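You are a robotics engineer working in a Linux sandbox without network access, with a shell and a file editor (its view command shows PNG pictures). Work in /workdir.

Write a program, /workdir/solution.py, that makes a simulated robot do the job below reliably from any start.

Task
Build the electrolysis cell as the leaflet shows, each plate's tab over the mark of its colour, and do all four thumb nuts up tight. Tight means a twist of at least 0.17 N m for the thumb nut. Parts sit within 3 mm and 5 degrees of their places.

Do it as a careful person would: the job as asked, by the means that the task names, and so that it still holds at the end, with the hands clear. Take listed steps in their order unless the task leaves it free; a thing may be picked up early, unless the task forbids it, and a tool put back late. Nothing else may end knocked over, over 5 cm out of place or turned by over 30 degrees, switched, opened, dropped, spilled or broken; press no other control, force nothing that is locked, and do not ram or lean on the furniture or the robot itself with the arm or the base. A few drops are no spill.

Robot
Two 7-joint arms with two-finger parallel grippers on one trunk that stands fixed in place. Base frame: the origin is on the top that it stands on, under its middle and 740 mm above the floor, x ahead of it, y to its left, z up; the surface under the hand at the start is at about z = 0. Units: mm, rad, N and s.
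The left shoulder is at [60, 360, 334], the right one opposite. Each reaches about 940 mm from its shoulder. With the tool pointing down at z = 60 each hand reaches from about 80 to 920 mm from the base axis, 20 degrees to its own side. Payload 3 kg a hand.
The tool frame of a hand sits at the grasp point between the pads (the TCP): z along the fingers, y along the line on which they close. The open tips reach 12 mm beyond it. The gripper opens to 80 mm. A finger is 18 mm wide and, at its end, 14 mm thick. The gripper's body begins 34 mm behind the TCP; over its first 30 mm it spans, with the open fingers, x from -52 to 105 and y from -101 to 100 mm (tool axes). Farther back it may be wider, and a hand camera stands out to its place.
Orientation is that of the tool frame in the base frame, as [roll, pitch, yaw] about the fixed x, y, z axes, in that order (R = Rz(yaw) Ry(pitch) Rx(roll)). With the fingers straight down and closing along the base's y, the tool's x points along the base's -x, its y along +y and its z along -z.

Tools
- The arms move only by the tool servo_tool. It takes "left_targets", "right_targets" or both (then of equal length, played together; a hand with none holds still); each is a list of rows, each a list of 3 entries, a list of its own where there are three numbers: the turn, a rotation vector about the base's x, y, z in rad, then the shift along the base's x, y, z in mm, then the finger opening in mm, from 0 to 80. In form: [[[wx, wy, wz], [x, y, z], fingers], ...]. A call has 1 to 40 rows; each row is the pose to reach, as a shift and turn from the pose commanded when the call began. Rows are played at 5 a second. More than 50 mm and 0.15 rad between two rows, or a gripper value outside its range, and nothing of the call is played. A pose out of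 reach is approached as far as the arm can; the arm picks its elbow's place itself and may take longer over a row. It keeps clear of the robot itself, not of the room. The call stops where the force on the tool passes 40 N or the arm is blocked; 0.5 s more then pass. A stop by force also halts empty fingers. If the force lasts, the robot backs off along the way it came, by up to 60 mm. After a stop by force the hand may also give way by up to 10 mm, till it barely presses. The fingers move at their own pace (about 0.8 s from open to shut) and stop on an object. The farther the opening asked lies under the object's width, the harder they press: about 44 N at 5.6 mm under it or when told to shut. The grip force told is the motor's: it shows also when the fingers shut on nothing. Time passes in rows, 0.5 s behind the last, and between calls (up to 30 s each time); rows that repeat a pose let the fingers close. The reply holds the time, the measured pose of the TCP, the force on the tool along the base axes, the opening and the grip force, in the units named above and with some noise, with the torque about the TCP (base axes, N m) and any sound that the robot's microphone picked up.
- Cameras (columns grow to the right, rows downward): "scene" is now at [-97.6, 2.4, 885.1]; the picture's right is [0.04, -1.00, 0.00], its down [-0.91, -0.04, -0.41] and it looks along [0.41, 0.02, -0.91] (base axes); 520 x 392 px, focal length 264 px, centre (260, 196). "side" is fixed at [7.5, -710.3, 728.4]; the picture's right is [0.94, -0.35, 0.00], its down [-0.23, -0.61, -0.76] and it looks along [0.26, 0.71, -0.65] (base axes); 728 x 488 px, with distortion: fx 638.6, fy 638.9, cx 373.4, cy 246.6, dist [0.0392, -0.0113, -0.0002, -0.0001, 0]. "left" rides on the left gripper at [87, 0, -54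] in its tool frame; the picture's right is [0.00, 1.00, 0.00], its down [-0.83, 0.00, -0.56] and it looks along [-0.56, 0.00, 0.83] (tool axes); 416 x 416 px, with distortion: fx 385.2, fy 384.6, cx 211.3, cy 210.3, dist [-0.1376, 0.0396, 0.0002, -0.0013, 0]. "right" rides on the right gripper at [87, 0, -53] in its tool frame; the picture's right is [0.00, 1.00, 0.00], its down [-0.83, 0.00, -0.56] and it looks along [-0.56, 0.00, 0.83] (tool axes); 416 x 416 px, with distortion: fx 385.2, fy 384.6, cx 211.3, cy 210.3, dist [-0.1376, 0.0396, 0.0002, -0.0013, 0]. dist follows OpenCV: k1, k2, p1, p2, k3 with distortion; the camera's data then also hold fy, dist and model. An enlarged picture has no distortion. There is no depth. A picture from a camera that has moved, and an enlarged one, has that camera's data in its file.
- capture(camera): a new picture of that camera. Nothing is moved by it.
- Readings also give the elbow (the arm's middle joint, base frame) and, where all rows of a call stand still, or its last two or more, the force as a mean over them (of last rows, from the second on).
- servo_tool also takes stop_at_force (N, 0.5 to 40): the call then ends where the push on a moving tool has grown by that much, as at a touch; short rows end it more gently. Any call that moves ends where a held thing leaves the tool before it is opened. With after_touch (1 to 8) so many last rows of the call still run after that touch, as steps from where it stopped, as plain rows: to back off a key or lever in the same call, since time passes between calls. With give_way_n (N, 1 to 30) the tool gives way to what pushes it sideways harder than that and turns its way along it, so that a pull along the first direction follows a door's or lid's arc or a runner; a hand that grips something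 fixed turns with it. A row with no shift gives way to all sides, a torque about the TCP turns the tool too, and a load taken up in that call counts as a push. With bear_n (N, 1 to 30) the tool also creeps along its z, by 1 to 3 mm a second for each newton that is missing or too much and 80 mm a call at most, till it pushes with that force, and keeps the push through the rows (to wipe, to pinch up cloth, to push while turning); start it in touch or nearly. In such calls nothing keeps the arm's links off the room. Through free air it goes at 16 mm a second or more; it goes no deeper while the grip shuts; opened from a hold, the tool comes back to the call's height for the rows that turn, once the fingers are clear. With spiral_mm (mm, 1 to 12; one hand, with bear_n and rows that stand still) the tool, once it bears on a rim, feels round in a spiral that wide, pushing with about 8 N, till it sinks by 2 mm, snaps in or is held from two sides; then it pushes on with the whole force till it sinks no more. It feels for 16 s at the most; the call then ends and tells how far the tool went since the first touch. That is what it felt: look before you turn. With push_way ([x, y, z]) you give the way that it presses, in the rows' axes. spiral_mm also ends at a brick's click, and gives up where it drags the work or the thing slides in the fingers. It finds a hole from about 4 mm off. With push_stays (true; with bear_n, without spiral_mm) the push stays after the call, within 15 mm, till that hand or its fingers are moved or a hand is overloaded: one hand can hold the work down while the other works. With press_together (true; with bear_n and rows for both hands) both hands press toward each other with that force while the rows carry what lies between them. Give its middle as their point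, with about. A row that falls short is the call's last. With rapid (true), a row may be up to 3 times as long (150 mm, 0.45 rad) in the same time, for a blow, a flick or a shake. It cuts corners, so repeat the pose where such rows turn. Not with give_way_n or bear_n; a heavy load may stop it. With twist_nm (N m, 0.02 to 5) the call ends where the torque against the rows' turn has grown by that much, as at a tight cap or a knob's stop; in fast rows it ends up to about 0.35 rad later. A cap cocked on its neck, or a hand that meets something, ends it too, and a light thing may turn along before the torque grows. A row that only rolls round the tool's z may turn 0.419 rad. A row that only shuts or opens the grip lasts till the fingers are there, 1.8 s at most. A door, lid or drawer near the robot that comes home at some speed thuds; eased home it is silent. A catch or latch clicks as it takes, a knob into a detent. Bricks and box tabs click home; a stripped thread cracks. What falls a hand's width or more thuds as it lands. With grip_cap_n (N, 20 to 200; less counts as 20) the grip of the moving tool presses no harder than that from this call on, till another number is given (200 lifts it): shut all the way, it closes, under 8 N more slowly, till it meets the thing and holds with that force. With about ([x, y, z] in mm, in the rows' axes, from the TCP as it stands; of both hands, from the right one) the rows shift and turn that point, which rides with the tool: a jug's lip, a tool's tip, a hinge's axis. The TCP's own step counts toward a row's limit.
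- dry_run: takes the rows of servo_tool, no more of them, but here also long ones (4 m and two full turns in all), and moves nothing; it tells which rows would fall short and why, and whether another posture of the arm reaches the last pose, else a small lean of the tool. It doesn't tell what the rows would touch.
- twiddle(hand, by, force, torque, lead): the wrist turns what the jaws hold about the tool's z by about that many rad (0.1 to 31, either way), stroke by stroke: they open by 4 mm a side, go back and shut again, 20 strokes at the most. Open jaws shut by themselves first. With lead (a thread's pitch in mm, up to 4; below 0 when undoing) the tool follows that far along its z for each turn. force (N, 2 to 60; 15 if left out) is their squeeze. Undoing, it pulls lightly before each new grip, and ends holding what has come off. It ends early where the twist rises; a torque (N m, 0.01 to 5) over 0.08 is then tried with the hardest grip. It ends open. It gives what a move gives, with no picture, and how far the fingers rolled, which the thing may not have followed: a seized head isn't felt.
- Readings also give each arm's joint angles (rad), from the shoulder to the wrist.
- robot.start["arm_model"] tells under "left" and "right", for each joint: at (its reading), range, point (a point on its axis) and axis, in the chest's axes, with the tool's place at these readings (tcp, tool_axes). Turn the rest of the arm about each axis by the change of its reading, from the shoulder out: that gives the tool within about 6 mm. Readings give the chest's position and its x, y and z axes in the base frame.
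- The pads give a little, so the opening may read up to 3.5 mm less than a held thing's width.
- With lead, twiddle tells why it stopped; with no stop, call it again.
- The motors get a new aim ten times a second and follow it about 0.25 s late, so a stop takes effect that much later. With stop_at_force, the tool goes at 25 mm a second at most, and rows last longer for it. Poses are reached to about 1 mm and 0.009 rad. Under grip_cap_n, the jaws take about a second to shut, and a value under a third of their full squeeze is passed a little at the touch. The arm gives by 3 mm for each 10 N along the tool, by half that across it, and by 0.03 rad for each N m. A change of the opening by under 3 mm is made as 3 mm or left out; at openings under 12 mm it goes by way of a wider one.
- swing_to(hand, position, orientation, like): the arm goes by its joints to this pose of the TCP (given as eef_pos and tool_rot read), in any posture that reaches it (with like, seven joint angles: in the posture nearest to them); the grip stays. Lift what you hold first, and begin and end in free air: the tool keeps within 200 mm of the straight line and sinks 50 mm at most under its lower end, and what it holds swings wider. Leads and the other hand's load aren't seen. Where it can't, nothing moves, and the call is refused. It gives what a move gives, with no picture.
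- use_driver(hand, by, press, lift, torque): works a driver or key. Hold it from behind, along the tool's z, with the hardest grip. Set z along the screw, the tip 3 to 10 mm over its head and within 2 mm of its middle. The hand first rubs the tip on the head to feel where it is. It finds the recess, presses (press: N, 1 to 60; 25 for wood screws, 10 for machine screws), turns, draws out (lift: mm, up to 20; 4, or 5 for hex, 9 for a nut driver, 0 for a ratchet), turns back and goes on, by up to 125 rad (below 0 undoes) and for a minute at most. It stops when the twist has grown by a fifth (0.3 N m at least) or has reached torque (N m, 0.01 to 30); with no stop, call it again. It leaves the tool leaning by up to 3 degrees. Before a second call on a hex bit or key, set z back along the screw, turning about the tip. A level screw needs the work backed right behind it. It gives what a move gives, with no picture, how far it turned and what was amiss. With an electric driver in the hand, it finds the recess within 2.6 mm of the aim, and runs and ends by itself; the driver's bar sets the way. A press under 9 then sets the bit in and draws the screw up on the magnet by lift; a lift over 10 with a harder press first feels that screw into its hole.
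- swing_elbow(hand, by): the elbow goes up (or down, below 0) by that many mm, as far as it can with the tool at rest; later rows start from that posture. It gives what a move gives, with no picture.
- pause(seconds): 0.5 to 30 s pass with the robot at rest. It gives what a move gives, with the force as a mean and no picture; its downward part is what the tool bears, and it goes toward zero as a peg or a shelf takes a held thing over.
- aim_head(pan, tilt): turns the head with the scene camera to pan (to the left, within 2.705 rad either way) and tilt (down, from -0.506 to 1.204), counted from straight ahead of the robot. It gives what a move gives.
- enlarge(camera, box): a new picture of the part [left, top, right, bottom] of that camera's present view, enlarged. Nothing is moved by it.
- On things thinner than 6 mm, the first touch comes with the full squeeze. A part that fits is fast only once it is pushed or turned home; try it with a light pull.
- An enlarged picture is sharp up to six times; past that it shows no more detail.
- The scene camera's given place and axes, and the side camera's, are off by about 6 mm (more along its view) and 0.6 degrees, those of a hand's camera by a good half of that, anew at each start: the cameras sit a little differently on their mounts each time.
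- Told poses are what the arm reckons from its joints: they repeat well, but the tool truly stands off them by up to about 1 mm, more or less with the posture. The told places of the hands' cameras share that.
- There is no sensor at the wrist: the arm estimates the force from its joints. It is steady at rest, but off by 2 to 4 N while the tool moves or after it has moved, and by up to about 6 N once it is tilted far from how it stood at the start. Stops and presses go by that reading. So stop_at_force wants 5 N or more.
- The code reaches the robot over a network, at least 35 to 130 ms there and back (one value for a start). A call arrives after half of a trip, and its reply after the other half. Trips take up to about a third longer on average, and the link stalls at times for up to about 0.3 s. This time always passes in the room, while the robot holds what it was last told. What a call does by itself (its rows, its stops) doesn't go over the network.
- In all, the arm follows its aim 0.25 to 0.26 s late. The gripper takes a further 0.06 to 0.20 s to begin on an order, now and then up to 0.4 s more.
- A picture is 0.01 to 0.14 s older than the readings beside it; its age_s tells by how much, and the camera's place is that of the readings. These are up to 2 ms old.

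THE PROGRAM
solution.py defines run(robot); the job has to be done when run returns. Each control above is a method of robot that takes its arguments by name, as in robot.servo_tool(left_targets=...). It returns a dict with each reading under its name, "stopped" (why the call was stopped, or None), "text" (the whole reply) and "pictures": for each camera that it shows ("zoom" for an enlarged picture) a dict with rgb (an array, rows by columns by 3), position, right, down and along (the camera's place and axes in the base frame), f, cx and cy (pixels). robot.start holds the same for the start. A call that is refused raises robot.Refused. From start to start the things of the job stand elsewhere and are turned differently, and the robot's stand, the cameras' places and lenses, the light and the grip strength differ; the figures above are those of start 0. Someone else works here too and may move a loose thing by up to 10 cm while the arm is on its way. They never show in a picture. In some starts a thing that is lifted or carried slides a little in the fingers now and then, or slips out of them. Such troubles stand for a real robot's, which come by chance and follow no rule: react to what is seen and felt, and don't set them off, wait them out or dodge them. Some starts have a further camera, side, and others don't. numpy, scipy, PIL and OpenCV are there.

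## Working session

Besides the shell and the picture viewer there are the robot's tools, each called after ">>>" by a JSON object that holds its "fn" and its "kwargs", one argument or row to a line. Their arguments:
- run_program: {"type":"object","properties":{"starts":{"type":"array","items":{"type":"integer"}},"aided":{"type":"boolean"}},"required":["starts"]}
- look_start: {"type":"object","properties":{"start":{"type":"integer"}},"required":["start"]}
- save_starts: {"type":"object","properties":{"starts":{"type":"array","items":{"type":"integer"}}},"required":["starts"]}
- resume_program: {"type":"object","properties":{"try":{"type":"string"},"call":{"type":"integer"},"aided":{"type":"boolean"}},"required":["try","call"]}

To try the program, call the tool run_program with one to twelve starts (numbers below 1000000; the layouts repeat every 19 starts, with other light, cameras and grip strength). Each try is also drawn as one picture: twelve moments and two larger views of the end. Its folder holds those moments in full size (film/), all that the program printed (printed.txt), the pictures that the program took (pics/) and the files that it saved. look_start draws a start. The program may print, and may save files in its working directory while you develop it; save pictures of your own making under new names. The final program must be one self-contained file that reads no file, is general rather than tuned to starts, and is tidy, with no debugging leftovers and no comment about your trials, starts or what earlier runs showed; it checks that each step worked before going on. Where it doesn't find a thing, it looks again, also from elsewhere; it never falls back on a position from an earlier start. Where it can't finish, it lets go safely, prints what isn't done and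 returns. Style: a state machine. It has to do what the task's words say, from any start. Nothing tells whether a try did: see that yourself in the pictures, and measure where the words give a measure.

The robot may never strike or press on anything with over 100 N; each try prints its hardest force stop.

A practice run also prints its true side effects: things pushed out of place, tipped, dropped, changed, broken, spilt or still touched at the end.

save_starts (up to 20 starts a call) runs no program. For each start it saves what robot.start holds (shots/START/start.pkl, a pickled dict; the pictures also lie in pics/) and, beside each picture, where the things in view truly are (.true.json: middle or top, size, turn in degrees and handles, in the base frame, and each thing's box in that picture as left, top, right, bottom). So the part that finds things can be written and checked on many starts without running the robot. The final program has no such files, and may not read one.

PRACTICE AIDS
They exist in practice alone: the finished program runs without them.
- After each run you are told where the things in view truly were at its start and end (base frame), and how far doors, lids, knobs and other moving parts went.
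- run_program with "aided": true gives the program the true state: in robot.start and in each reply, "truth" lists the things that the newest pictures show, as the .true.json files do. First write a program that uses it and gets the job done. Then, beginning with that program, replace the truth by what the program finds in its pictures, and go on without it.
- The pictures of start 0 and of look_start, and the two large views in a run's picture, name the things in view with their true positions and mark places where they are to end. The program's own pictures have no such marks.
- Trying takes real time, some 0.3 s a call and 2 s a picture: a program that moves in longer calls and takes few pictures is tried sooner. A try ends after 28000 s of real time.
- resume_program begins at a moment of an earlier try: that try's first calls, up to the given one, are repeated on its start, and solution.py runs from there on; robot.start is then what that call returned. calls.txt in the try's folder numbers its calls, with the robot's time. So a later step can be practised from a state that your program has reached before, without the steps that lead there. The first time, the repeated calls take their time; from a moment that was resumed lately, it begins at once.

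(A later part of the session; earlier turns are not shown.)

```bash
cd /workdir; python3 -c "
import json,pickle
for s in range(19):
    d=pickle.load(open(f'shots/{s}/start.pkl','rb'))
    print('==',s,list(d['pictures']),d['left_eef_pos'],d['left_tool_rot'],d['right_eef_pos'],d['right_tool_rot'],d['head pan, tilt'],d['pictures']['scene']['position'],d['chest position'])
    T={}
    for c in d['pictures']:
        for t in json.load(open(f'shots/{s}/pics/000_{c}.true.json'))['things']:
            T[(t['name'],tuple(t['centre']))]=t
    for t in T.values():
        print('   ',t['name'],t['centre'],t['size'],t['yaw'],t['tilt'],t['foot_top_z'],{k:v for k,v in t.items() if k not in ('name','centre','size','yaw','tilt','foot_top_z','box')} or '')
"
```

```text
== 0 ['scene', 'right', 'left', 'side'] [615.6, 117.1, 338.8] [-3.142, 0.0, 3.14] [468.0, -347.3, 250.0] [3.141, 0.002, 3.141] [0.04, 1.143] [-97.6   2.4 885.1] [-0.0, 0.1, 333.9]
    cell base [238.0, 20.0, 40.0] [160.0, 120.0, 80.0] 27.0 0 [0.0, 80.0] 
    cell gasket [261.0, 337.0, 20.0] [92.0, 56.0, 3.0] -95.0 0 [18.0, 21.0] 
    anode plate [373.0, 211.0, 20.0] [116.0, 56.0, 3.0] -86.0 0 [18.0, 21.0] 
    membrane frame [345.0, 342.0, 20.0] [92.0, 56.0, 4.0] -100.0 0 [18.0, 22.0] 
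    cathode plate [274.0, 203.0, 20.0] [116.0, 56.0, 3.0] -99.0 0 [18.0, 21.0] 
    cell gasket [459.0, 220.0, 14.0] [92.0, 56.0, 3.0] -96.0 17 [4.0, 24.0] 
    top cell block [141.0, -165.0, 9.0] [122.0, 56.0, 18.0] 157.0 0 [0.0, 18.0] 
    clamp bar [423.0, -236.0, 17.0] [16.0, 100.0, 8.0] -85.0 10 [4.0, 29.0] 
    clamp bar [388.0, -291.0, 18.0] [16.0, 100.0, 8.0] -89.0 0 [14.0, 22.0] 
    thumb nut [289.0, -126.0, 8.0] [22.0, 22.0, 15.0] -18.0 0 [0.0, 15.0] 
    thumb nut [592.0, -280.0, 8.0] [22.0, 22.0, 15.0] 4.0 0 [0.0, 15.0] 
    thumb nut [468.0, -192.0, 12.0] [22.0, 22.0, 15.0] 135.0 0 [4.0, 19.0] 
    thumb nut [415.0, -329.0, 12.0] [22.0, 22.0, 15.0] 168.0 0 [4.0, 19.0] 
    leaflet [634.0, -1.0, 133.0] [420.0, 193.0, 265.0] -89.0 0 [0.0, 265.0] 
== 1 ['scene', 'right', 'left', 'side'] [520.9, 96.4, 318.3] [-3.141, 0.0, 3.14] [487.2, -274.2, 271.1] [-3.142, 0.0, 3.141] [0.113, 1.152] [-98.5   6.9 884.7] [0.0, 0.1, 334.1]
    cell base [179.0, -48.0, 40.0] [160.0, 120.0, 80.0] -109.0 0 [0.0, 80.0] 
    cell gasket [275.0, 344.0, 20.0] [92.0, 56.0, 3.0] -83.0 0 [18.0, 21.0] 
    anode plate [342.0, 216.0, 20.0] [116.0, 56.0, 3.0] -89.0 0 [18.0, 21.0] 
    membrane frame [369.0, 352.0, 20.0] [92.0, 56.0, 4.0] -93.0 0 [18.0, 22.0] 
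    cathode plate [261.0, 220.0, 20.0] [116.0, 56.0, 3.0] -93.0 0 [18.0, 21.0] 
    cell gasket [425.0, 185.0, 16.0] [92.0, 56.0, 3.0] -90.0 21 [4.0, 27.0] 
    top cell block [235.0, -313.0, 9.0] [122.0, 56.0, 18.0] 81.0 0 [0.0, 18.0] 
    clamp bar [405.0, -250.0, 18.0] [16.0, 100.0, 8.0] -85.0 0 [14.0, 22.0] 
    clamp bar [422.0, -310.0, 17.0] [16.0, 100.0, 8.0] -90.0 10 [4.0, 30.0] 
    thumb nut [436.0, -173.0, 12.0] [22.0, 22.0, 15.0] 74.0 0 [4.0, 19.0] 
    thumb nut [449.0, -413.0, 8.0] [22.0, 22.0, 15.0] 166.0 0 [0.0, 15.0] 
    thumb nut [611.0, -273.0, 8.0] [22.0, 22.0, 15.0] -69.0 0 [0.0, 15.0] 
    thumb nut [325.0, -15.0, 8.0] [22.0, 22.0, 15.0] -61.0 0 [0.0, 15.0] 
    leaflet [630.0, -30.0, 133.0] [420.0, 193.0, 265.0] -89.0 0 [0.0, 265.0] 
== 2 ['scene', 'right', 'left', 'side'] [590.6, 79.3, 306.5] [-3.141, 0.0, 3.141] [411.9, -388.6, 353.3] [3.142, 0.0, 3.141] [-0.003, 1.119] [-9.560e+01 -2.000e-01  8.867e+02] [0.0, -0.2, 334.1]
    cell base [290.0, 5.0, 40.0] [160.0, 120.0, 80.0] 31.0 0 [0.0, 80.0] 
    cell gasket [269.0, 347.0, 20.0] [92.0, 56.0, 3.0] -89.0 0 [18.0, 21.0] 
    anode plate [363.0, 220.0, 20.0] [116.0, 56.0, 3.0] -88.0 0 [18.0, 21.0] 
    membrane frame [442.0, 358.0, 6.0] [92.0, 56.0, 4.0] -87.0 0 [4.0, 8.0] 
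    cathode plate [275.0, 202.0, 20.0] [116.0, 56.0, 3.0] -91.0 0 [18.0, 21.0] 
    cell gasket [452.0, 223.0, 14.0] [92.0, 56.0, 3.0] -103.0 17 [4.0, 24.0] 
    top cell block [260.0, -175.0, 9.0] [122.0, 56.0, 18.0] -67.0 0 [0.0, 18.0] 
    clamp bar [409.0, -200.0, 18.0] [16.0, 100.0, 8.0] -82.0 0 [14.0, 22.0] 
    clamp bar [389.0, -270.0, 18.0] [16.0, 100.0, 8.0] -90.0 0 [14.0, 22.0] 
    thumb nut [279.0, -416.0, 8.0] [22.0, 22.0, 15.0] -129.0 0 [0.0, 15.0] 
    thumb nut [448.0, -61.0, 8.0] [22.0, 22.0, 15.0] -19.0 0 [0.0, 15.0] 
    thumb nut [450.0, -396.0, 8.0] [22.0, 22.0, 15.0] -160.0 0 [0.0, 15.0] 
    thumb nut [281.0, -320.0, 8.0] [22.0, 22.0, 15.0] 162.0 0 [0.0, 15.0] 
    leaflet [623.0, -35.0, 133.0] [420.0, 193.0, 265.0] -89.0 0 [0.0, 265.0] 
== 3 ['scene', 'right', 'left', 'side'] [611.8, 192.4, 291.6] [-3.141, 0.0, 3.141] [595.5, -304.5, 286.1] [3.141, 0.0, -3.141] [-0.131, 1.164] [-99.6  -7.9 883.8] [0.1, 0.0, 334.0]
    cell base [180.0, -79.0, 40.0] [160.0, 120.0, 80.0] 1.0 0 [0.0, 80.0] 
    cell gasket [237.0, 298.0, 19.0] [92.0, 56.0, 3.0] -90.0 28 [4.0, 33.0] 
    anode plate [319.0, 148.0, 20.0] [116.0, 56.0, 3.0] -86.0 0 [18.0, 21.0] 
    membrane frame [362.0, 302.0, 6.0] [92.0, 56.0, 4.0] -91.0 0 [4.0, 8.0] 
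    cathode plate [223.0, 173.0, 20.0] [116.0, 56.0, 3.0] -89.0 0 [18.0, 21.0] 
    cell gasket [403.0, 166.0, 17.0] [92.0, 56.0, 3.0] -93.0 14 [4.0, 30.0] 
    top cell block [154.0, -234.0, 9.0] [122.0, 56.0, 18.0] -51.0 0 [0.0, 18.0] 
    clamp bar [355.0, -284.0, 18.0] [16.0, 100.0, 8.0] -81.0 0 [14.0, 22.0] 
    clamp bar [350.0, -351.0, 18.0] [16.0, 100.0, 8.0] -94.0 0 [14.0, 22.0] 
    thumb nut [325.0, -58.0, 8.0] [22.0, 22.0, 15.0] 67.0 0 [0.0, 15.0] 
    thumb nut [294.0, -197.0, 12.0] [22.0, 22.0, 15.0] 3.0 0 [4.0, 19.0] 
    thumb nut [318.0, -430.0, 8.0] [22.0, 22.0, 15.0] 173.0 0 [0.0, 15.0] 
    thumb nut [398.0, -42.0, 8.0] [22.0, 22.0, 15.0] 33.0 0 [0.0, 15.0] 
    leaflet [550.0, -123.0, 133.0] [420.0, 193.0, 265.0] -92.0 0 [0.0, 265.0] 
== 4 ['scene', 'right', 'left', 'side'] [529.0, 408.0, 338.9] [-3.141, 0.0, -3.142] [658.7, -121.3, 335.8] [-3.142, -0.001, -3.142] [0.312, 1.147] [-100.8   19.1  884.9] [0.0, -0.1, 334.0]
    cell base [301.0, 121.0, 40.0] [160.0, 120.0, 80.0] 138.0 0 [0.0, 80.0] 
    cell gasket [293.0, 455.0, 16.0] [92.0, 56.0, 3.0] -87.0 21 [4.0, 29.0] 
    anode plate [370.0, 308.0, 20.0] [116.0, 56.0, 3.0] -94.0 0 [18.0, 21.0] 
    membrane frame [441.0, 456.0, 6.0] [92.0, 56.0, 4.0] -90.0 0 [4.0, 8.0] 
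    cathode plate [286.0, 302.0, 19.0] [116.0, 56.0, 3.0] -92.0 27 [4.0, 34.0] 
    cell gasket [451.0, 294.0, 20.0] [92.0, 56.0, 3.0] -90.0 0 [18.0, 21.0] 
    top cell block [469.0, 141.0, 9.0] [122.0, 56.0, 18.0] -78.0 0 [0.0, 18.0] 
    clamp bar [434.0, -140.0, 15.0] [16.0, 100.0, 8.0] -91.0 8 [4.0, 27.0] 
    clamp bar [412.0, -185.0, 18.0] [16.0, 100.0, 8.0] -88.0 0 [14.0, 22.0] 
    thumb nut [182.0, -226.0, 8.0] [22.0, 22.0, 15.0] 40.0 0 [0.0, 15.0] 
    thumb nut [122.0, -71.0, 8.0] [22.0, 22.0, 15.0] 172.0 0 [0.0, 15.0] 
    thumb nut [236.0, -3.0, 8.0] [22.0, 22.0, 15.0] 1.0 0 [0.0, 15.0] 
    thumb nut [422.0, -75.0, 12.0] [22.0, 22.0, 15.0] 29.0 0 [4.0, 19.0] 
    leaflet [632.0, 36.0, 133.0] [420.0, 193.0, 265.0] -90.0 0 [0.0, 265.0] 
== 5 ['scene', 'right', 'left', 'side'] [542.4, 137.9, 281.2] [3.141, 0.0, 3.141] [547.8, -336.9, 280.7] [3.141, -0.002, -3.141] [0.145, 1.077] [-93.3   9.6 889.4] [0.2, -0.1, 333.9]
    cell base [215.0, 36.0, 40.0] [160.0, 120.0, 80.0] -164.0 0 [0.0, 80.0] 
    cell gasket [213.0, 399.0, 20.0] [92.0, 56.0, 3.0] -88.0 0 [18.0, 21.0] 
    anode plate [330.0, 257.0, 20.0] [116.0, 56.0, 3.0] -94.0 0 [18.0, 21.0] 
    membrane frame [321.0, 400.0, 20.0] [92.0, 56.0, 4.0] -77.0 0 [18.0, 22.0] 
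    cathode plate [229.0, 274.0, 20.0] [116.0, 56.0, 3.0] -93.0 0 [18.0, 21.0] 
    cell gasket [405.0, 245.0, 20.0] [92.0, 56.0, 3.0] -90.0 0 [18.0, 21.0] 
    top cell block [200.0, -217.0, 9.0] [122.0, 56.0, 18.0] -124.0 0 [0.0, 18.0] 
    clamp bar [355.0, -196.0, 18.0] [16.0, 100.0, 8.0] -91.0 0 [14.0, 22.0] 
    clamp bar [340.0, -239.0, 18.0] [16.0, 100.0, 8.0] -96.0 0 [14.0, 22.0] 
    thumb nut [344.0, -283.0, 12.0] [22.0, 22.0, 15.0] 85.0 0 [4.0, 19.0] 
    thumb nut [65.0, -63.0, 8.0] [22.0, 22.0, 15.0] 10.0 0 [0.0, 15.0] 
    thumb nut [358.0, -82.0, 9.0] [22.0, 22.0, 15.0] 29.0 19 [-3.0, 21.0] 
    thumb nut [510.0, -231.0, 8.0] [22.0, 22.0, 15.0] 152.0 0 [0.0, 15.0] 
    leaflet [558.0, 43.0, 133.0] [420.0, 193.0, 265.0] -88.0 0 [0.0, 265.0] 
== 6 ['scene', 'right', 'left', 'side'] [556.0, 66.8, 351.7] [3.141, 0.0, -3.14] [507.7, -433.0, 338.7] [3.14, -0.002, -3.14] [0.021, 1.103] [-94.5   1.4 887.7] [0.1, 0.1, 334.0]
    cell base [366.0, -7.0, 40.0] [160.0, 120.0, 80.0] 6.0 0 [0.0, 80.0] 
    cell gasket [255.0, 352.0, 20.0] [92.0, 56.0, 3.0] -91.0 0 [18.0, 21.0] 
    anode plate [360.0, 207.0, 20.0] [116.0, 56.0, 3.0] -90.0 0 [18.0, 21.0] 
    membrane frame [357.0, 341.0, 20.0] [92.0, 56.0, 4.0] -75.0 0 [18.0, 22.0] 
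    cathode plate [278.0, 200.0, 20.0] [116.0, 56.0, 3.0] -90.0 0 [18.0, 21.0] 
    cell gasket [463.0, 202.0, 20.0] [92.0, 56.0, 3.0] -83.0 0 [18.0, 21.0] 
    top cell block [236.0, -293.0, 9.0] [122.0, 56.0, 18.0] -161.0 0 [0.0, 18.0] 
    clamp bar [401.0, -225.0, 18.0] [16.0, 100.0, 8.0] -93.0 0 [14.0, 22.0] 
    clamp bar [404.0, -279.0, 18.0] [16.0, 100.0, 8.0] -90.0 0 [14.0, 22.0] 
    thumb nut [404.0, -353.0, 12.0] [22.0, 22.0, 15.0] -84.0 0 [4.0, 19.0] 
    thumb nut [222.0, 21.0, 8.0] [22.0, 22.0, 15.0] -98.0 0 [0.0, 15.0] 
    thumb nut [313.0, -118.0, 8.0] [22.0, 22.0, 15.0] 138.0 0 [0.0, 15.0] 
    thumb nut [490.0, -177.0, 12.0] [22.0, 22.0, 15.0] 70.0 0 [4.0, 19.0] 
    leaflet [627.0, -19.0, 133.0] [420.0, 193.0, 265.0] -88.0 0 [0.0, 265.0] 
== 7 ['scene', 'right', 'left', 'side'] [554.1, 277.9, 257.3] [3.141, 0.0, -3.142] [580.6, -300.5, 317.3] [-3.141, 0.0, 3.141] [0.164, 1.164] [-99.9  10.  883.9] [-0.1, 0.0, 334.1]
    cell base [274.0, 65.0, 40.0] [160.0, 120.0, 80.0] -131.0 0 [0.0, 80.0] 
    cell gasket [215.0, 395.0, 20.0] [92.0, 56.0, 3.0] -90.0 0 [18.0, 21.0] 
    anode plate [316.0, 271.0, 20.0] [116.0, 56.0, 3.0] -84.0 0 [18.0, 21.0] 
    membrane frame [306.0, 401.0, 20.0] [92.0, 56.0, 4.0] -84.0 0 [18.0, 22.0] 
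    cathode plate [223.0, 270.0, 20.0] [116.0, 56.0, 3.0] -82.0 0 [18.0, 21.0] 
    cell gasket [405.0, 245.0, 20.0] [92.0, 56.0, 3.0] -90.0 0 [18.0, 21.0] 
    top cell block [172.0, -184.0, 9.0] [122.0, 56.0, 18.0] 68.0 0 [0.0, 18.0] 
    clamp bar [340.0, -172.0, 18.0] [16.0, 100.0, 8.0] -92.0 0 [14.0, 22.0] 
    clamp bar [372.0, -228.0, 17.0] [16.0, 100.0, 8.0] -88.0 10 [4.0, 30.0] 
    thumb nut [350.0, -358.0, 8.0] [22.0, 22.0, 15.0] 118.0 0 [0.0, 15.0] 
    thumb nut [128.0, 29.0, 8.0] [22.0, 22.0, 15.0] -97.0 0 [0.0, 15.0] 
    thumb nut [100.0, -33.0, 8.0] [22.0, 22.0, 15.0] -166.0 0 [0.0, 15.0] 
    thumb nut [405.0, 18.0, 8.0] [22.0, 22.0, 15.0] -179.0 0 [0.0, 15.0] 
    leaflet [570.0, -32.0, 133.0] [420.0, 193.0, 265.0] -93.0 0 [0.0, 265.0] 
== 8 ['scene', 'right', 'left', 'side'] [588.6, 168.0, 321.7] [3.142, 0.0, -3.141] [554.3, -382.1, 339.2] [3.141, 0.0, 3.142] [-0.031, 1.105] [-94.6  -2.  887.6] [-0.2, -0.1, 333.8]
    cell base [194.0, -54.0, 40.0] [160.0, 120.0, 80.0] 101.0 0 [0.0, 80.0] 
    cell gasket [278.0, 352.0, 20.0] [92.0, 56.0, 3.0] -95.0 0 [18.0, 21.0] 
    anode plate [360.0, 207.0, 20.0] [116.0, 56.0, 3.0] -90.0 0 [18.0, 21.0] 
    membrane frame [383.0, 336.0, 19.0] [92.0, 56.0, 4.0] -110.0 18 [4.0, 34.0] 
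    cathode plate [277.0, 220.0, 20.0] [116.0, 56.0, 3.0] -82.0 0 [18.0, 21.0] 
    cell gasket [452.0, 214.0, 18.0] [92.0, 56.0, 3.0] -76.0 13 [4.0, 31.0] 
    top cell block [380.0, -37.0, 9.0] [122.0, 56.0, 18.0] 73.0 0 [0.0, 18.0] 
    clamp bar [417.0, -175.0, 8.0] [16.0, 100.0, 8.0] -105.0 0 [4.0, 12.0] 
    clamp bar [413.0, -310.0, 18.0] [16.0, 100.0, 8.0] -68.0 0 [14.0, 22.0] 
    thumb nut [587.0, -329.0, 8.0] [22.0, 22.0, 15.0] -136.0 0 [0.0, 15.0] 
    thumb nut [268.0, -350.0, 8.0] [22.0, 22.0, 15.0] -109.0 0 [0.0, 15.0] 
    thumb nut [193.0, -292.0, 8.0] [22.0, 22.0, 15.0] 55.0 0 [0.0, 15.0] 
    thumb nut [259.0, -204.0, 8.0] [22.0, 22.0, 15.0] -140.0 0 [0.0, 15.0] 
    leaflet [625.0, 76.0, 133.0] [420.0, 193.0, 265.0] -91.0 0 [0.0, 265.0] 
== 9 ['scene', 'right', 'left', 'side'] [584.6, 314.7, 317.1] [-3.141, 0.0, -3.141] [569.6, -164.3, 292.6] [3.141, 0.0, 3.142] [0.257, 1.189] [-102.9   15.   882.4] [-0.0, -0.1, 333.9]
    cell base [159.0, 124.0, 40.0] [160.0, 120.0, 80.0] -175.0 0 [0.0, 80.0] 
    cell gasket [261.0, 452.0, 20.0] [92.0, 56.0, 3.0] -94.0 0 [18.0, 21.0] 
    anode plate [368.0, 321.0, 20.0] [116.0, 56.0, 3.0] -95.0 0 [18.0, 21.0] 
    membrane frame [438.0, 457.0, 6.0] [92.0, 56.0, 4.0] -89.0 0 [4.0, 8.0] 
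    cathode plate [279.0, 305.0, 20.0] [116.0, 56.0, 3.0] -93.0 0 [18.0, 21.0] 
    cell gasket [455.0, 295.0, 20.0] [92.0, 56.0, 3.0] -90.0 0 [18.0, 21.0] 
    top cell block [125.0, -162.0, 9.0] [122.0, 56.0, 18.0] -31.0 0 [0.0, 18.0] 
    clamp bar [405.0, -97.0, 18.0] [16.0, 100.0, 8.0] -100.0 0 [14.0, 22.0] 
    clamp bar [407.0, -201.0, 18.0] [16.0, 100.0, 8.0] -97.0 0 [14.0, 22.0] 
    thumb nut [254.0, -89.0, 8.0] [22.0, 22.0, 15.0] -172.0 0 [0.0, 15.0] 
    thumb nut [448.0, 127.0, 8.0] [22.0, 22.0, 15.0] 137.0 0 [0.0, 15.0] 
    thumb nut [533.0, -223.0, 8.0] [22.0, 22.0, 15.0] 172.0 0 [0.0, 15.0] 
    thumb nut [464.0, -149.0, 12.0] [22.0, 22.0, 15.0] -2.0 0 [4.0, 19.0] 
    leaflet [606.0, 138.0, 133.0] [420.0, 193.0, 265.0] -88.0 0 [0.0, 265.0] 
== 10 ['scene', 'right', 'left', 'side'] [501.4, 307.8, 280.8] [-3.141, -0.002, -3.141] [515.4, -149.2, 295.0] [3.142, 0.0, 3.142] [0.106, 1.121] [-96.1   6.8 886.6] [0.0, 0.1, 333.9]
    cell base [200.0, 37.0, 40.0] [160.0, 120.0, 80.0] 8.0 0 [0.0, 80.0] 
    cell gasket [267.0, 345.0, 20.0] [92.0, 56.0, 3.0] -98.0 0 [18.0, 21.0] 
    anode plate [366.0, 207.0, 20.0] [116.0, 56.0, 3.0] -74.0 0 [18.0, 21.0] 
    membrane frame [366.0, 343.0, 20.0] [92.0, 56.0, 4.0] -99.0 0 [18.0, 22.0] 
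    cathode plate [265.0, 193.0, 20.0] [116.0, 56.0, 3.0] -90.0 0 [18.0, 21.0] 
    cell gasket [468.0, 192.0, 20.0] [92.0, 56.0, 3.0] -88.0 0 [18.0, 21.0] 
    top cell block [161.0, -217.0, 9.0] [122.0, 56.0, 18.0] -27.0 0 [0.0, 18.0] 
    clamp bar [399.0, -193.0, 18.0] [16.0, 100.0, 8.0] -85.0 0 [14.0, 22.0] 
    clamp bar [432.0, -237.0, 15.0] [16.0, 100.0, 8.0] -93.0 9 [4.0, 27.0] 
    thumb nut [468.0, -27.0, 8.0] [22.0, 22.0, 15.0] 45.0 0 [0.0, 15.0] 
    thumb nut [356.0, -384.0, 8.0] [22.0, 22.0, 15.0] 20.0 0 [0.0, 15.0] 
    thumb nut [320.0, 29.0, 8.0] [22.0, 22.0, 15.0] 148.0 0 [0.0, 15.0] 
    thumb nut [411.0, 2.0, 8.0] [22.0, 22.0, 15.0] -5.0 0 [0.0, 15.0] 
    leaflet [629.0, 0.0, 133.0] [420.0, 193.0, 265.0] -90.0 0 [0.0, 265.0] 
== 11 ['scene', 'right', 'left', 'side'] [550.1, 238.5, 266.2] [3.141, 0.002, 3.14] [542.2, -289.1, 341.1] [3.142, 0.0, 3.141] [-0.012, 1.134] [-9.670e+01 -7.000e-01  8.856e+02] [0.0, 0.1, 334.0]
    cell base [276.0, -14.0, 40.0] [160.0, 120.0, 80.0] -88.0 0 [0.0, 80.0] 
    cell gasket [290.0, 354.0, 18.0] [92.0, 56.0, 3.0] -88.0 24 [4.0, 31.0] 
    anode plate [376.0, 199.0, 20.0] [116.0, 56.0, 3.0] -90.0 0 [18.0, 21.0] 
    membrane frame [438.0, 354.0, 6.0] [92.0, 56.0, 4.0] -91.0 0 [4.0, 8.0] 
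    cathode plate [264.0, 201.0, 20.0] [116.0, 56.0, 3.0] -89.0 0 [18.0, 21.0] 
    cell gasket [453.0, 222.0, 14.0] [92.0, 56.0, 3.0] -90.0 17 [4.0, 24.0] 
    top cell block [96.0, -219.0, 9.0] [122.0, 56.0, 18.0] -98.0 0 [0.0, 18.0] 
    clamp bar [416.0, -172.0, 8.0] [16.0, 100.0, 8.0] -100.0 0 [4.0, 12.0] 
    clamp bar [407.0, -306.0, 18.0] [16.0, 100.0, 8.0] -90.0 0 [14.0, 22.0] 
    thumb nut [587.0, -276.0, 8.0] [22.0, 22.0, 15.0] -46.0 0 [0.0, 15.0] 
    thumb nut [187.0, -129.0, 8.0] [22.0, 22.0, 15.0] 23.0 0 [0.0, 15.0] 
    thumb nut [331.0, -406.0, 8.0] [22.0, 22.0, 15.0] 27.0 0 [0.0, 15.0] 
    thumb nut [391.0, 40.0, 8.0] [22.0, 22.0, 15.0] -141.0 0 [0.0, 15.0] 
    leaflet [619.0, -26.0, 133.0] [420.0, 193.0, 265.0] -86.0 0 [0.0, 265.0] 
== 12 ['scene', 'right', 'left', 'side'] [617.0, 280.4, 278.6] [3.142, 0.0, 3.142] [512.7, -212.8, 337.7] [3.141, 0.0, 3.142] [0.152, 1.094] [-94.6   9.9 888.2] [-0.1, -0.1, 334.1]
    cell base [306.0, 14.0, 40.0] [160.0, 120.0, 80.0] -91.0 0 [0.0, 80.0] 
    cell gasket [264.0, 343.0, 20.0] [92.0, 56.0, 3.0] -100.0 0 [18.0, 21.0] 
    anode plate [375.0, 215.0, 20.0] [116.0, 56.0, 3.0] -89.0 0 [18.0, 21.0] 
    membrane frame [373.0, 341.0, 20.0] [92.0, 56.0, 4.0] -87.0 0 [18.0, 22.0] 
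    cathode plate [260.0, 209.0, 20.0] [116.0, 56.0, 3.0] -94.0 0 [18.0, 21.0] 
    cell gasket [457.0, 196.0, 20.0] [92.0, 56.0, 3.0] -84.0 0 [18.0, 21.0] 
    top cell block [150.0, 94.0, 9.0] [122.0, 56.0, 18.0] 103.0 0 [0.0, 18.0] 
    clamp bar [390.0, -255.0, 18.0] [16.0, 100.0, 8.0] -89.0 0 [14.0, 22.0] 
    clamp bar [421.0, -305.0, 17.0] [16.0, 100.0, 8.0] -99.0 10 [4.0, 30.0] 
    thumb nut [422.0, -46.0, 8.0] [22.0, 22.0, 15.0] -172.0 0 [0.0, 15.0] 
    thumb nut [139.0, -169.0, 8.0] [22.0, 22.0, 15.0] 92.0 0 [0.0, 15.0] 
    thumb nut [491.0, -254.0, 12.0] [22.0, 22.0, 15.0] -151.0 0 [4.0, 19.0] 
    thumb nut [533.0, -349.0, 8.0] [22.0, 22.0, 15.0] 80.0 0 [0.0, 15.0] 
    leaflet [629.0, 0.0, 133.0] [420.0, 193.0, 265.0] -90.0 0 [0.0, 265.0] 
== 13 ['scene', 'right', 'left', 'side'] [683.2, 122.7, 333.0] [3.142, 0.0, 3.141] [414.5, -360.2, 300.4] [-3.14, -0.002, -3.138] [0.024, 1.166] [-99.2   1.5 883.8] [0.0, -0.2, 334.0]
    cell base [195.0, -36.0, 40.0] [160.0, 120.0, 80.0] -122.0 0 [0.0, 80.0] 
    cell gasket [277.0, 350.0, 20.0] [92.0, 56.0, 3.0] -90.0 0 [18.0, 21.0] 
    anode plate [366.0, 208.0, 20.0] [116.0, 56.0, 3.0] -81.0 0 [18.0, 21.0] 
    membrane frame [385.0, 353.0, 18.0] [92.0, 56.0, 4.0] -87.0 24 [4.0, 32.0] 
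    cathode plate [261.0, 221.0, 20.0] [116.0, 56.0, 3.0] -96.0 0 [18.0, 21.0] 
    cell gasket [452.0, 187.0, 20.0] [92.0, 56.0, 3.0] -96.0 0 [18.0, 21.0] 
    top cell block [500.0, -453.0, 9.0] [122.0, 56.0, 18.0] 1.0 0 [0.0, 18.0] 
    clamp bar [398.0, -177.0, 8.0] [16.0, 100.0, 8.0] -90.0 0 [4.0, 12.0] 
    clamp bar [409.0, -304.0, 18.0] [16.0, 100.0, 8.0] -94.0 0 [14.0, 22.0] 
    thumb nut [393.0, -109.0, 8.0] [22.0, 22.0, 15.0] 112.0 0 [0.0, 15.0] 
    thumb nut [462.0, -67.0, 8.0] [22.0, 22.0, 15.0] -139.0 0 [0.0, 15.0] 
    thumb nut [484.0, -197.0, 12.0] [22.0, 22.0, 15.0] 46.0 0 [4.0, 19.0] 
    thumb nut [106.0, -201.0, 8.0] [22.0, 22.0, 15.0] 52.0 0 [0.0, 15.0] 
    leaflet [619.0, 6.0, 133.0] [420.0, 193.0, 265.0] -92.0 0 [0.0, 265.0] 
== 14 ['scene', 'right', 'left', 'side'] [520.1, 206.8, 257.3] [3.141, 0.0, -3.141] [539.1, -206.0, 265.6] [-3.141, 0.0, 3.141] [0.171, 1.124] [-97.   10.9 886.3] [-0.1, -0.1, 333.9]
    cell base [422.0, 13.0, 40.0] [160.0, 120.0, 80.0] -164.0 0 [0.0, 80.0] 
    cell gasket [286.0, 392.0, 19.0] [92.0, 56.0, 3.0] -81.0 23 [4.0, 34.0] 
    anode plate [346.0, 248.0, 20.0] [116.0, 56.0, 3.0] -95.0 0 [18.0, 21.0] 
    membrane frame [427.0, 403.0, 6.0] [92.0, 56.0, 4.0] -82.0 0 [4.0, 8.0] 
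    cathode plate [265.0, 243.0, 20.0] [116.0, 56.0, 3.0] -90.0 0 [18.0, 21.0] 
    cell gasket [428.0, 283.0, 14.0] [92.0, 56.0, 3.0] -93.0 17 [4.0, 24.0] 
    top cell block [236.0, 28.0, 9.0] [122.0, 56.0, 18.0] 53.0 0 [0.0, 18.0] 
    clamp bar [420.0, -141.0, 17.0] [16.0, 100.0, 8.0] -85.0 11 [4.0, 30.0] 
    clamp bar [402.0, -255.0, 18.0] [16.0, 100.0, 8.0] -99.0 0 [14.0, 22.0] 
    thumb nut [472.0, -360.0, 8.0] [22.0, 22.0, 15.0] -19.0 0 [0.0, 15.0] 
    thumb nut [184.0, -158.0, 8.0] [22.0, 22.0, 15.0] -148.0 0 [0.0, 15.0] 
    thumb nut [267.0, -94.0, 8.0] [22.0, 22.0, 15.0] -171.0 0 [0.0, 15.0] 
    thumb nut [629.0, -259.0, 8.0] [22.0, 22.0, 15.0] 95.0 0 [0.0, 15.0] 
    leaflet [629.0, 50.0, 133.0] [420.0, 193.0, 265.0] -90.0 0 [0.0, 265.0] 
== 15 ['scene', 'right', 'left', 'side'] [592.6, 204.0, 270.1] [-3.141, 0.0, 3.141] [486.9, -275.3, 265.6] [3.14, -0.002, 3.142] [0.113, 1.183] [-101.1    6.7  882.7] [0.1, 0.0, 333.9]
    cell base [317.0, -36.0, 40.0] [160.0, 120.0, 80.0] -170.0 0 [0.0, 80.0] 
    cell gasket [288.0, 344.0, 19.0] [92.0, 56.0, 3.0] -100.0 22 [4.0, 33.0] 
    anode plate [360.0, 208.0, 20.0] [116.0, 56.0, 3.0] -93.0 0 [18.0, 21.0] 
    membrane frame [389.0, 341.0, 17.0] [92.0, 56.0, 4.0] -103.0 17 [4.0, 30.0] 
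    cathode plate [266.0, 209.0, 20.0] [116.0, 56.0, 3.0] -92.0 0 [18.0, 21.0] 
    cell gasket [455.0, 191.0, 20.0] [92.0, 56.0, 3.0] -89.0 0 [18.0, 21.0] 
    top cell block [130.0, -178.0, 9.0] [122.0, 56.0, 18.0] -40.0 0 [0.0, 18.0] 
    clamp bar [419.0, -172.0, 8.0] [16.0, 100.0, 8.0] -88.0 0 [4.0, 12.0] 
    clamp bar [405.0, -294.0, 18.0] [16.0, 100.0, 8.0] -100.0 0 [14.0, 22.0] 
    thumb nut [573.0, -344.0, 8.0] [22.0, 22.0, 15.0] -27.0 0 [0.0, 15.0] 
    thumb nut [226.0, -175.0, 8.0] [22.0, 22.0, 15.0] 142.0 0 [0.0, 15.0] 
    thumb nut [508.0, -200.0, 10.0] [22.0, 22.0, 15.0] -7.0 48 [-3.0, 23.0] 
    thumb nut [458.0, -45.0, 8.0] [22.0, 22.0, 15.0] -168.0 0 [0.0, 15.0] 
    leaflet [632.0, -28.0, 133.0] [420.0, 193.0, 265.0] -89.0 0 [0.0, 265.0] 
== 16 ['scene', 'right', 'left', 'side'] [546.7, 390.0, 274.5] [-3.141, -0.002, -3.14] [620.1, -79.3, 310.0] [-3.142, 0.0, -3.14] [0.379, 1.157] [-102.8   22.6  884.3] [0.1, -0.2, 333.8]
    cell base [269.0, 108.0, 40.0] [160.0, 120.0, 80.0] 150.0 0 [0.0, 80.0] 
    cell gasket [334.0, 441.0, 18.0] [92.0, 56.0, 3.0] -75.0 18 [4.0, 31.0] 
    anode plate [369.0, 309.0, 20.0] [116.0, 56.0, 3.0] -97.0 0 [18.0, 21.0] 
    membrane frame [437.0, 451.0, 6.0] [92.0, 56.0, 4.0] -90.0 0 [4.0, 8.0] 
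    cathode plate [265.0, 293.0, 20.0] [116.0, 56.0, 3.0] -90.0 0 [18.0, 21.0] 
    cell gasket [456.0, 290.0, 20.0] [92.0, 56.0, 3.0] -88.0 0 [18.0, 21.0] 
    top cell block [154.0, -63.0, 9.0] [122.0, 56.0, 18.0] -30.0 0 [0.0, 18.0] 
    clamp bar [407.0, -79.0, 8.0] [16.0, 100.0, 8.0] -101.0 0 [4.0, 12.0] 
    clamp bar [408.0, -166.0, 18.0] [16.0, 100.0, 8.0] -82.0 0 [14.0, 22.0] 
    thumb nut [408.0, 91.0, 8.0] [22.0, 22.0, 15.0] -43.0 0 [0.0, 15.0] 
    thumb nut [457.0, 100.0, 8.0] [22.0, 22.0, 15.0] 153.0 0 [0.0, 15.0] 
    thumb nut [287.0, -17.0, 8.0] [22.0, 22.0, 15.0] 7.0 0 [0.0, 15.0] 
    thumb nut [185.0, -214.0, 8.0] [22.0, 22.0, 15.0] 118.0 0 [0.0, 15.0] 
    leaflet [631.0, 75.0, 133.0] [420.0, 193.0, 265.0] -89.0 0 [0.0, 265.0] 
== 17 ['scene', 'right', 'left', 'side'] [550.3, 70.0, 273.5] [3.142, 0.0, -3.14] [482.3, -467.3, 284.8] [3.142, 0.0, -3.14] [-0.052, 1.169] [-99.7  -3.2 883.5] [0.1, 0.0, 334.2]
    cell base [285.0, -88.0, 40.0] [160.0, 120.0, 80.0] -175.0 0 [0.0, 80.0] 
    cell gasket [265.0, 245.0, 20.0] [92.0, 56.0, 3.0] -90.0 0 [18.0, 21.0] 
    anode plate [371.0, 99.0, 20.0] [116.0, 56.0, 3.0] -80.0 0 [18.0, 21.0] 
    membrane frame [361.0, 246.0, 20.0] [92.0, 56.0, 4.0] -102.0 0 [18.0, 22.0] 
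    cathode plate [278.0, 121.0, 20.0] [116.0, 56.0, 3.0] -90.0 0 [18.0, 21.0] 
    cell gasket [455.0, 95.0, 20.0] [92.0, 56.0, 3.0] -90.0 0 [18.0, 21.0] 
    top cell block [83.0, -154.0, 9.0] [122.0, 56.0, 18.0] -124.0 0 [0.0, 18.0] 
    clamp bar [390.0, -313.0, 18.0] [16.0, 100.0, 8.0] -90.0 0 [14.0, 22.0] 
    clamp bar [404.0, -274.0, 8.0] [16.0, 100.0, 8.0] -93.0 0 [4.0, 12.0] 
    thumb nut [469.0, -359.0, 12.0] [22.0, 22.0, 15.0] 165.0 0 [4.0, 19.0] 
    thumb nut [518.0, -540.0, 8.0] [22.0, 22.0, 15.0] -56.0 0 [0.0, 15.0] 
    thumb nut [594.0, -364.0, 8.0] [22.0, 22.0, 15.0] 38.0 0 [0.0, 15.0] 
    thumb nut [383.0, -232.0, 8.0] [22.0, 22.0, 15.0] -179.0 0 [0.0, 15.0] 
    leaflet [611.0, -84.0, 133.0] [420.0, 193.0, 265.0] -87.0 0 [0.0, 265.0] 
== 18 ['scene', 'right', 'left', 'side'] [525.9, 444.3, 290.3] [3.142, 0.0, -3.142] [554.6, -77.0, 267.7] [-3.141, 0.0, 3.142] [0.316, 1.164] [-102.2   18.9  883.8] [0.0, -0.1, 334.0]
    cell base [166.0, 77.0, 40.0] [160.0, 120.0, 80.0] -105.0 0 [0.0, 80.0] 
    cell gasket [214.0, 453.0, 20.0] [92.0, 56.0, 3.0] -90.0 0 [18.0, 21.0] 
    anode plate [311.0, 314.0, 20.0] [116.0, 56.0, 3.0] -110.0 0 [18.0, 21.0] 
    membrane frame [298.0, 443.0, 20.0] [92.0, 56.0, 4.0] -85.0 0 [18.0, 22.0] 
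    cathode plate [207.0, 309.0, 20.0] [116.0, 56.0, 3.0] -94.0 0 [18.0, 21.0] 
    cell gasket [403.0, 324.0, 14.0] [92.0, 56.0, 3.0] -91.0 17 [4.0, 24.0] 
    top cell block [200.0, -163.0, 9.0] [122.0, 56.0, 18.0] 127.0 0 [0.0, 18.0] 
    clamp bar [340.0, -95.0, 18.0] [16.0, 100.0, 8.0] -89.0 0 [14.0, 22.0] 
    clamp bar [356.0, -154.0, 18.0] [16.0, 100.0, 8.0] -96.0 0 [14.0, 22.0] 
    thumb nut [427.0, 63.0, 8.0] [22.0, 22.0, 15.0] -38.0 0 [0.0, 15.0] 
    thumb nut [340.0, -236.0, 12.0] [22.0, 22.0, 15.0] 55.0 0 [4.0, 19.0] 
    thumb nut [280.0, 69.0, 8.0] [22.0, 22.0, 15.0] 165.0 0 [0.0, 15.0] 
    thumb nut [298.0, -6.0, 8.0] [22.0, 22.0, 15.0] -131.0 0 [0.0, 15.0] 
    leaflet [579.0, 100.0, 133.0] [420.0, 193.0, 265.0] -90.0 0 [0.0, 265.0] 
```

```bash
cd /workdir; mkdir -p v; python3 -c "
import pickle,cv2,numpy as np
ims=[]
for s in range(19):
    d=pickle.load(open(f'shots/{s}/start.pkl','rb'))
    im=d['pictures']['scene']['rgb'][:,:,::-1].copy()
    cv2.putText(im,str(s),(5,380),0,1,(0,0,255),2)
    ims.append(im)
ims.append(ims[0]*0)
cv2.imwrite('v/a.png',np.vstack([np.hstack(ims[i*3:i*3+3]) for i in range(3)]))
cv2.imwrite('v/b.png',np.vstack([np.hstack(ims[i*3:i*3+3]) for i in range(3,6)]))
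"
```

```text
(no output)
```

View /workdir/v/a.png

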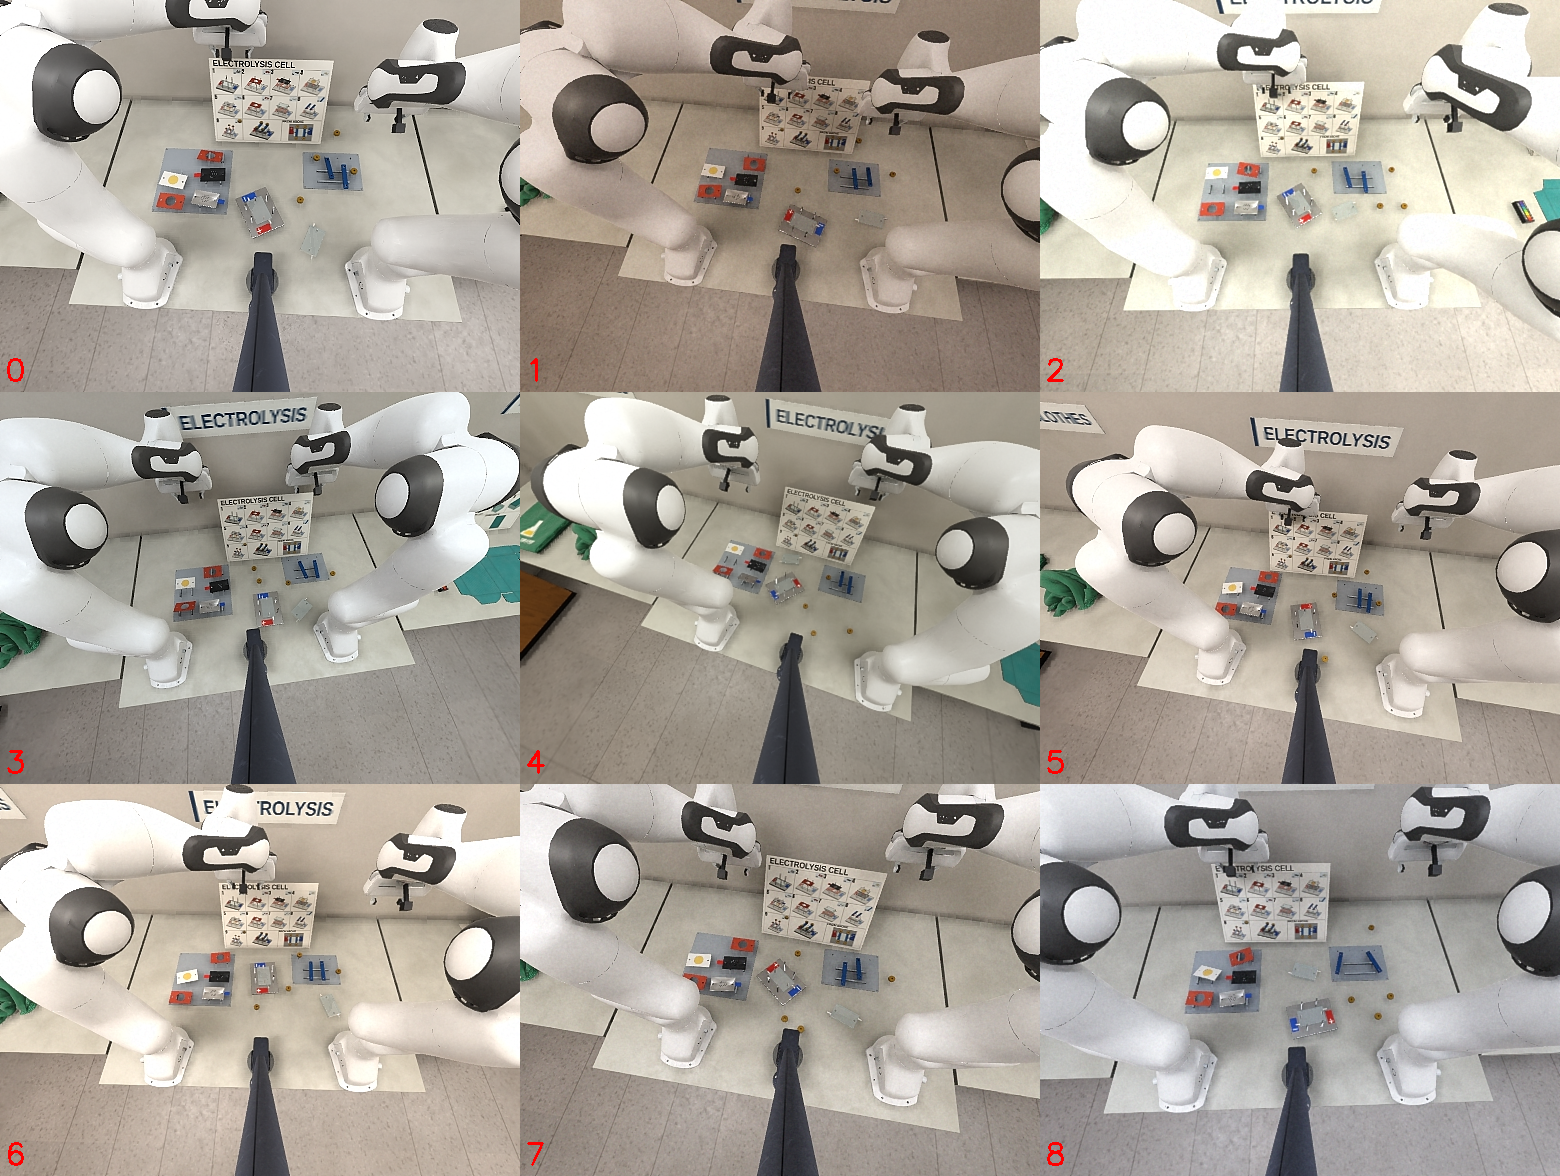

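```bash
cd /workdir; cat > solution.py <<'EOF'
import numpy as np, cv2, pickle
def run(robot):
    def sv(n,r):
        for k,p in r['pictures'].items():
            print(n,k,p['rgb'].shape,{a:b for a,b in p.items() if a!='rgb'})
    r=robot.enlarge(camera='scene',box=[205,55,340,150]); sv('leaf',r); print(r['text'])
    r=robot.enlarge(camera='scene',box=[210,62,275,110]); sv('leaf',r)
    r=robot.enlarge(camera='scene',box=[270,62,335,110]); sv('leaf',r)
    r=robot.enlarge(camera='scene',box=[210,100,275,148]); sv('leaf',r)
    r=robot.enlarge(camera='scene',box=[270,100,335,148]); sv('leaf',r)
    r=robot.enlarge(camera='scene',box=[225,180,305,245]); sv('base',r)
    r=robot.enlarge(camera='scene',box=[148,143,238,218]); sv('tray',r)
    r=robot.enlarge(camera='scene',box=[295,140,375,200]); sv('tray',r)
    r=robot.enlarge(camera='scene',box=[280,210,360,270]); sv('tray',r)
    r=robot.enlarge(camera='side',box=[310,210,430,330]); sv('tray',r)
    r=robot.enlarge(camera='left',box=[180,130,340,270]); sv('tray',r)
    r=robot.servo_tool(right_targets=[[[0,0,0],[0,0,20],80]]); sv('mv',r); print(r['text']); print(r.keys())
EOF
```

```text
(no output)
```

>>> {"fn": "run_program", "kwargs": {
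  "starts": [0],
  "aided": true
}}

```text
start 0: the program ran to its end; ended at 2 s after 12 calls; force stops 0; side effects: none; picture: runs/002_start0/film.png
truly, at the start (base frame, mm): cell base middle [238.0, 20.0, 40.0], turned 27.0 degrees; cell gasket middle [261.0, 337.0, 20.0], turned -95.0 degrees; anode plate middle [373.0, 211.0, 20.0], turned -86.0 degrees; membrane frame middle [345.0, 342.0, 20.0], turned -100.0 degrees; cathode plate middle [274.0, 203.0, 20.0], turned -99.0 degrees; cell gasket middle [459.0, 220.0, 14.0], turned -96.0 degrees; top cell block middle [141.0, -165.0, 9.0], turned 157.0 degrees; clamp bar middle [423.0, -236.0, 17.0], turned -85.0 degrees; clamp bar middle [388.0, -291.0, 18.0], turned -89.0 degrees; thumb nut middle [289.0, -126.0, 8.0], turned -18.0 degrees; thumb nut middle [592.0, -280.0, 8.0], turned 4.0 degrees; thumb nut middle [468.0, -192.0, 12.0], turned 135.0 degrees; thumb nut middle [415.0, -329.0, 12.0], turned 168.0 degrees; leaflet middle [634.0, -1.0, 133.0], turned -89.0 degrees
truly, at the end (base frame, mm): cell base middle [238.0, 20.0, 40.0], turned 27.0 degrees; cell gasket middle [261.0, 337.0, 20.0], turned -95.0 degrees; anode plate middle [373.0, 211.0, 20.0], turned -86.0 degrees; membrane frame middle [345.0, 342.0, 20.0], turned -100.0 degrees; cathode plate middle [274.0, 203.0, 20.0], turned -99.0 degrees; cell gasket middle [459.0, 220.0, 14.0], turned -96.0 degrees; top cell block middle [141.0, -165.0, 9.0], turned 157.0 degrees; clamp bar middle [423.0, -236.0, 17.0], turned -85.0 degrees; clamp bar middle [388.0, -291.0, 18.0], turned -89.0 degrees; thumb nut middle [289.0, -126.0, 8.0], turned -18.0 degrees; thumb nut middle [592.0, -280.0, 8.0], turned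 4.0 degrees; thumb nut middle [468.0, -192.0, 12.0], turned 135.0 degrees; thumb nut middle [415.0, -329.0, 12.0], turned 168.0 degrees; leaflet middle [634.0, -1.0, 133.0], turned -89.0 degrees
1]), 'right': array([ 0.0401, -0.9992,  0.    ]), 'down': array([-0.9093, -0.0365, -0.4145]), 'along': array([ 0.4142,  0.0166, -0.91  ]), 'f': 1382.0, 'cx': 610.2, 'cy': 277.0, 'age_s': 0.044}
tray zoom (392, 520, 3) {'position': array([-97.6,   2.5, 885.1]), 'right': array([ 0.0401, -0.9992,  0.    ]), 'down': array([-0.9093, -0.0365, -0.4145]), 'along': array([ 0.4142,  0.0166, -0.91  ]), 'f': 1718.7, 'cx': -227.5, 'cy': 365.0, 'age_s': 0.027}
tray zoom (392, 520, 3) {'position': array([-97.6,   2.5, 885.1]), 'right': array([ 0.0401, -0.9992,  0.    ]), 'down': array([-0.9093, -0.0365, -0.4145]), 'along': array([ 0.4142,  0.0166, -0.91  ]), 'f': 1718.7, 'cx': -130.0, 'cy': -90.0, 'age_s': 0.023}
tray zoom (485, 728, 3) {'position': array([   7.5, -710.3,  728.4]), 'right': array([ 0.9382, -0.3461,  0.    ]), 'down': array([-0.225 , -0.61  , -0.7598]), 'along': array([ 0.263 ,  0.7128, -0.6501]), 'f': 2585.0, 'cx': 377.6, 'cy': 147.8, 'age_s': 0.049}
tray zoom (416, 416, 3) {'position': array([529.2, 116.8, 392.9]), 'right': array([2.e-04, 1.e+00, 6.e-04]), 'down': array([ 8.272e-01, -5.000e-04,  5.619e-01]), 'along': array([ 5.619e-01,  4.000e-04, -8.272e-01]), 'f': 981.7, 'cx': 80.2, 'cy': 235.1, 'age_s': 0.027}
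clock: 2.3
left_eef_pos: [615.7, 116.9, 338.8]
left_tool_rot: [-3.142, 0.0, 3.14]
left_wrist_force: [0.0, 0.2, -0.5]
left_moment: [-0.03, -0.05, 0.0]
left_gripper_width: 80.0
left_gripper_force: 0.0
left_joint angles: [0.346, 0.173, 0.072, 1.829, -0.014, 1.141, 0.421]
left_elbow: [185.0, 309.0, 631.0]
right_eef_pos: [467.8, -347.2, 270.6]
right_tool_rot: [3.141, 0.004, 3.141]
right_wrist_force: [1.1, 0.7, 0.5]
right_moment: [-0.03, 0.09, -0.13]
right_gripper_width: 80.0
right_gripper_force: 0.0
right_joint angles: [0.003, -0.344, 0.028, 2.608, 0.012, 0.874, 0.021]
right_elbow: [31.1, -357.9, 659.1]
right joints allow a turn about the tool's z of: [2.793, -4.363]
chest position: [-0.0, 0.1, 333.9]
chest axes: [[1.0, 0.0, 0.0], [0.0, 1.0, 0.0], [0.0, 0.0, 1.0]]
head pan, tilt: [0.04, 1.143]
dict_keys(['stopped', 'text', 'clock', 'left_eef_pos', 'left_tool_rot', 'left_wrist_force', 'left_moment', 'left_gripper_width', 'left_gripper_force', 'left_joint angles', 'left_elbow', 'right_eef_pos', 'right_tool_rot', 'right_wrist_force', 'right_moment', 'right_gripper_width', 'right_gripper_force', 'right_joint angles', 'right_elbow', "right joints allow a turn about the tool's z of", 'chest position', 'chest axes', 'head pan, tilt', 'truth', 'pictures'])
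```

```bash
cd /workdir; ls -R runs | head -80; cat runs/002_start0/calls.txt; cd runs/002_start0/pics; python3 -c "
import cv2,numpy as np,glob
f=sorted(glob.glob('*zoom.png'));print(f)
ims=[cv2.resize(cv2.imread(x),(780,588),interpolation=cv2.INTER_CUBIC) for x in f]
cv2.imwrite('/workdir/v/a.png',np.vstack([np.hstack(ims[1:3]),np.hstack(ims[3:5])]))
cv2.imwrite('/workdir/v/b.png',np.vstack([np.hstack(ims[5:7]),np.hstack(ims[7:9])]))
cv2.imwrite('/workdir/v/c.png',np.hstack(ims[9:11]))
"
```

```text
runs:
002_start0

runs/002_start0:
calls.txt
film
film.png
pics
printed.txt
solution.py

runs/002_start0/film:
00_0s.png
01_0s.png
02_0s.png
03_0s.png
04_0s.png
05_0s.png
06_2s.png
07_2s.png
08_2s.png
09_2s.png
10_2s.png
11_2s.png

runs/002_start0/pics:
000_left.json
000_left.png
000_right.json
000_right.png
000_scene.json
000_scene.png
000_side.json
000_side.png
001_zoom.json
001_zoom.png
002_zoom.json
002_zoom.png
003_zoom.json
003_zoom.png
004_zoom.json
004_zoom.png
005_zoom.json
005_zoom.png
006_zoom.json
006_zoom.png
007_zoom.json
007_zoom.png
008_zoom.json
008_zoom.png
009_zoom.json
009_zoom.png
010_zoom.json
010_zoom.png
011_zoom.json
011_zoom.png
1 0.1 s enlarge
2 0.2 s enlarge
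3 0.3 s enlarge
4 0.5 s enlarge
5 0.6 s enlarge
6 0.8 s enlarge
7 1.0 s enlarge
8 1.1 s enlarge
9 1.2 s enlarge
10 1.4 s enlarge
11 1.5 s enlarge
12 2.3 s servo_tool
['001_zoom.png', '002_zoom.png', '003_zoom.png', '004_zoom.png', '005_zoom.png', '006_zoom.png', '007_zoom.png', '008_zoom.png', '009_zoom.png', '010_zoom.png', '011_zoom.png']
```

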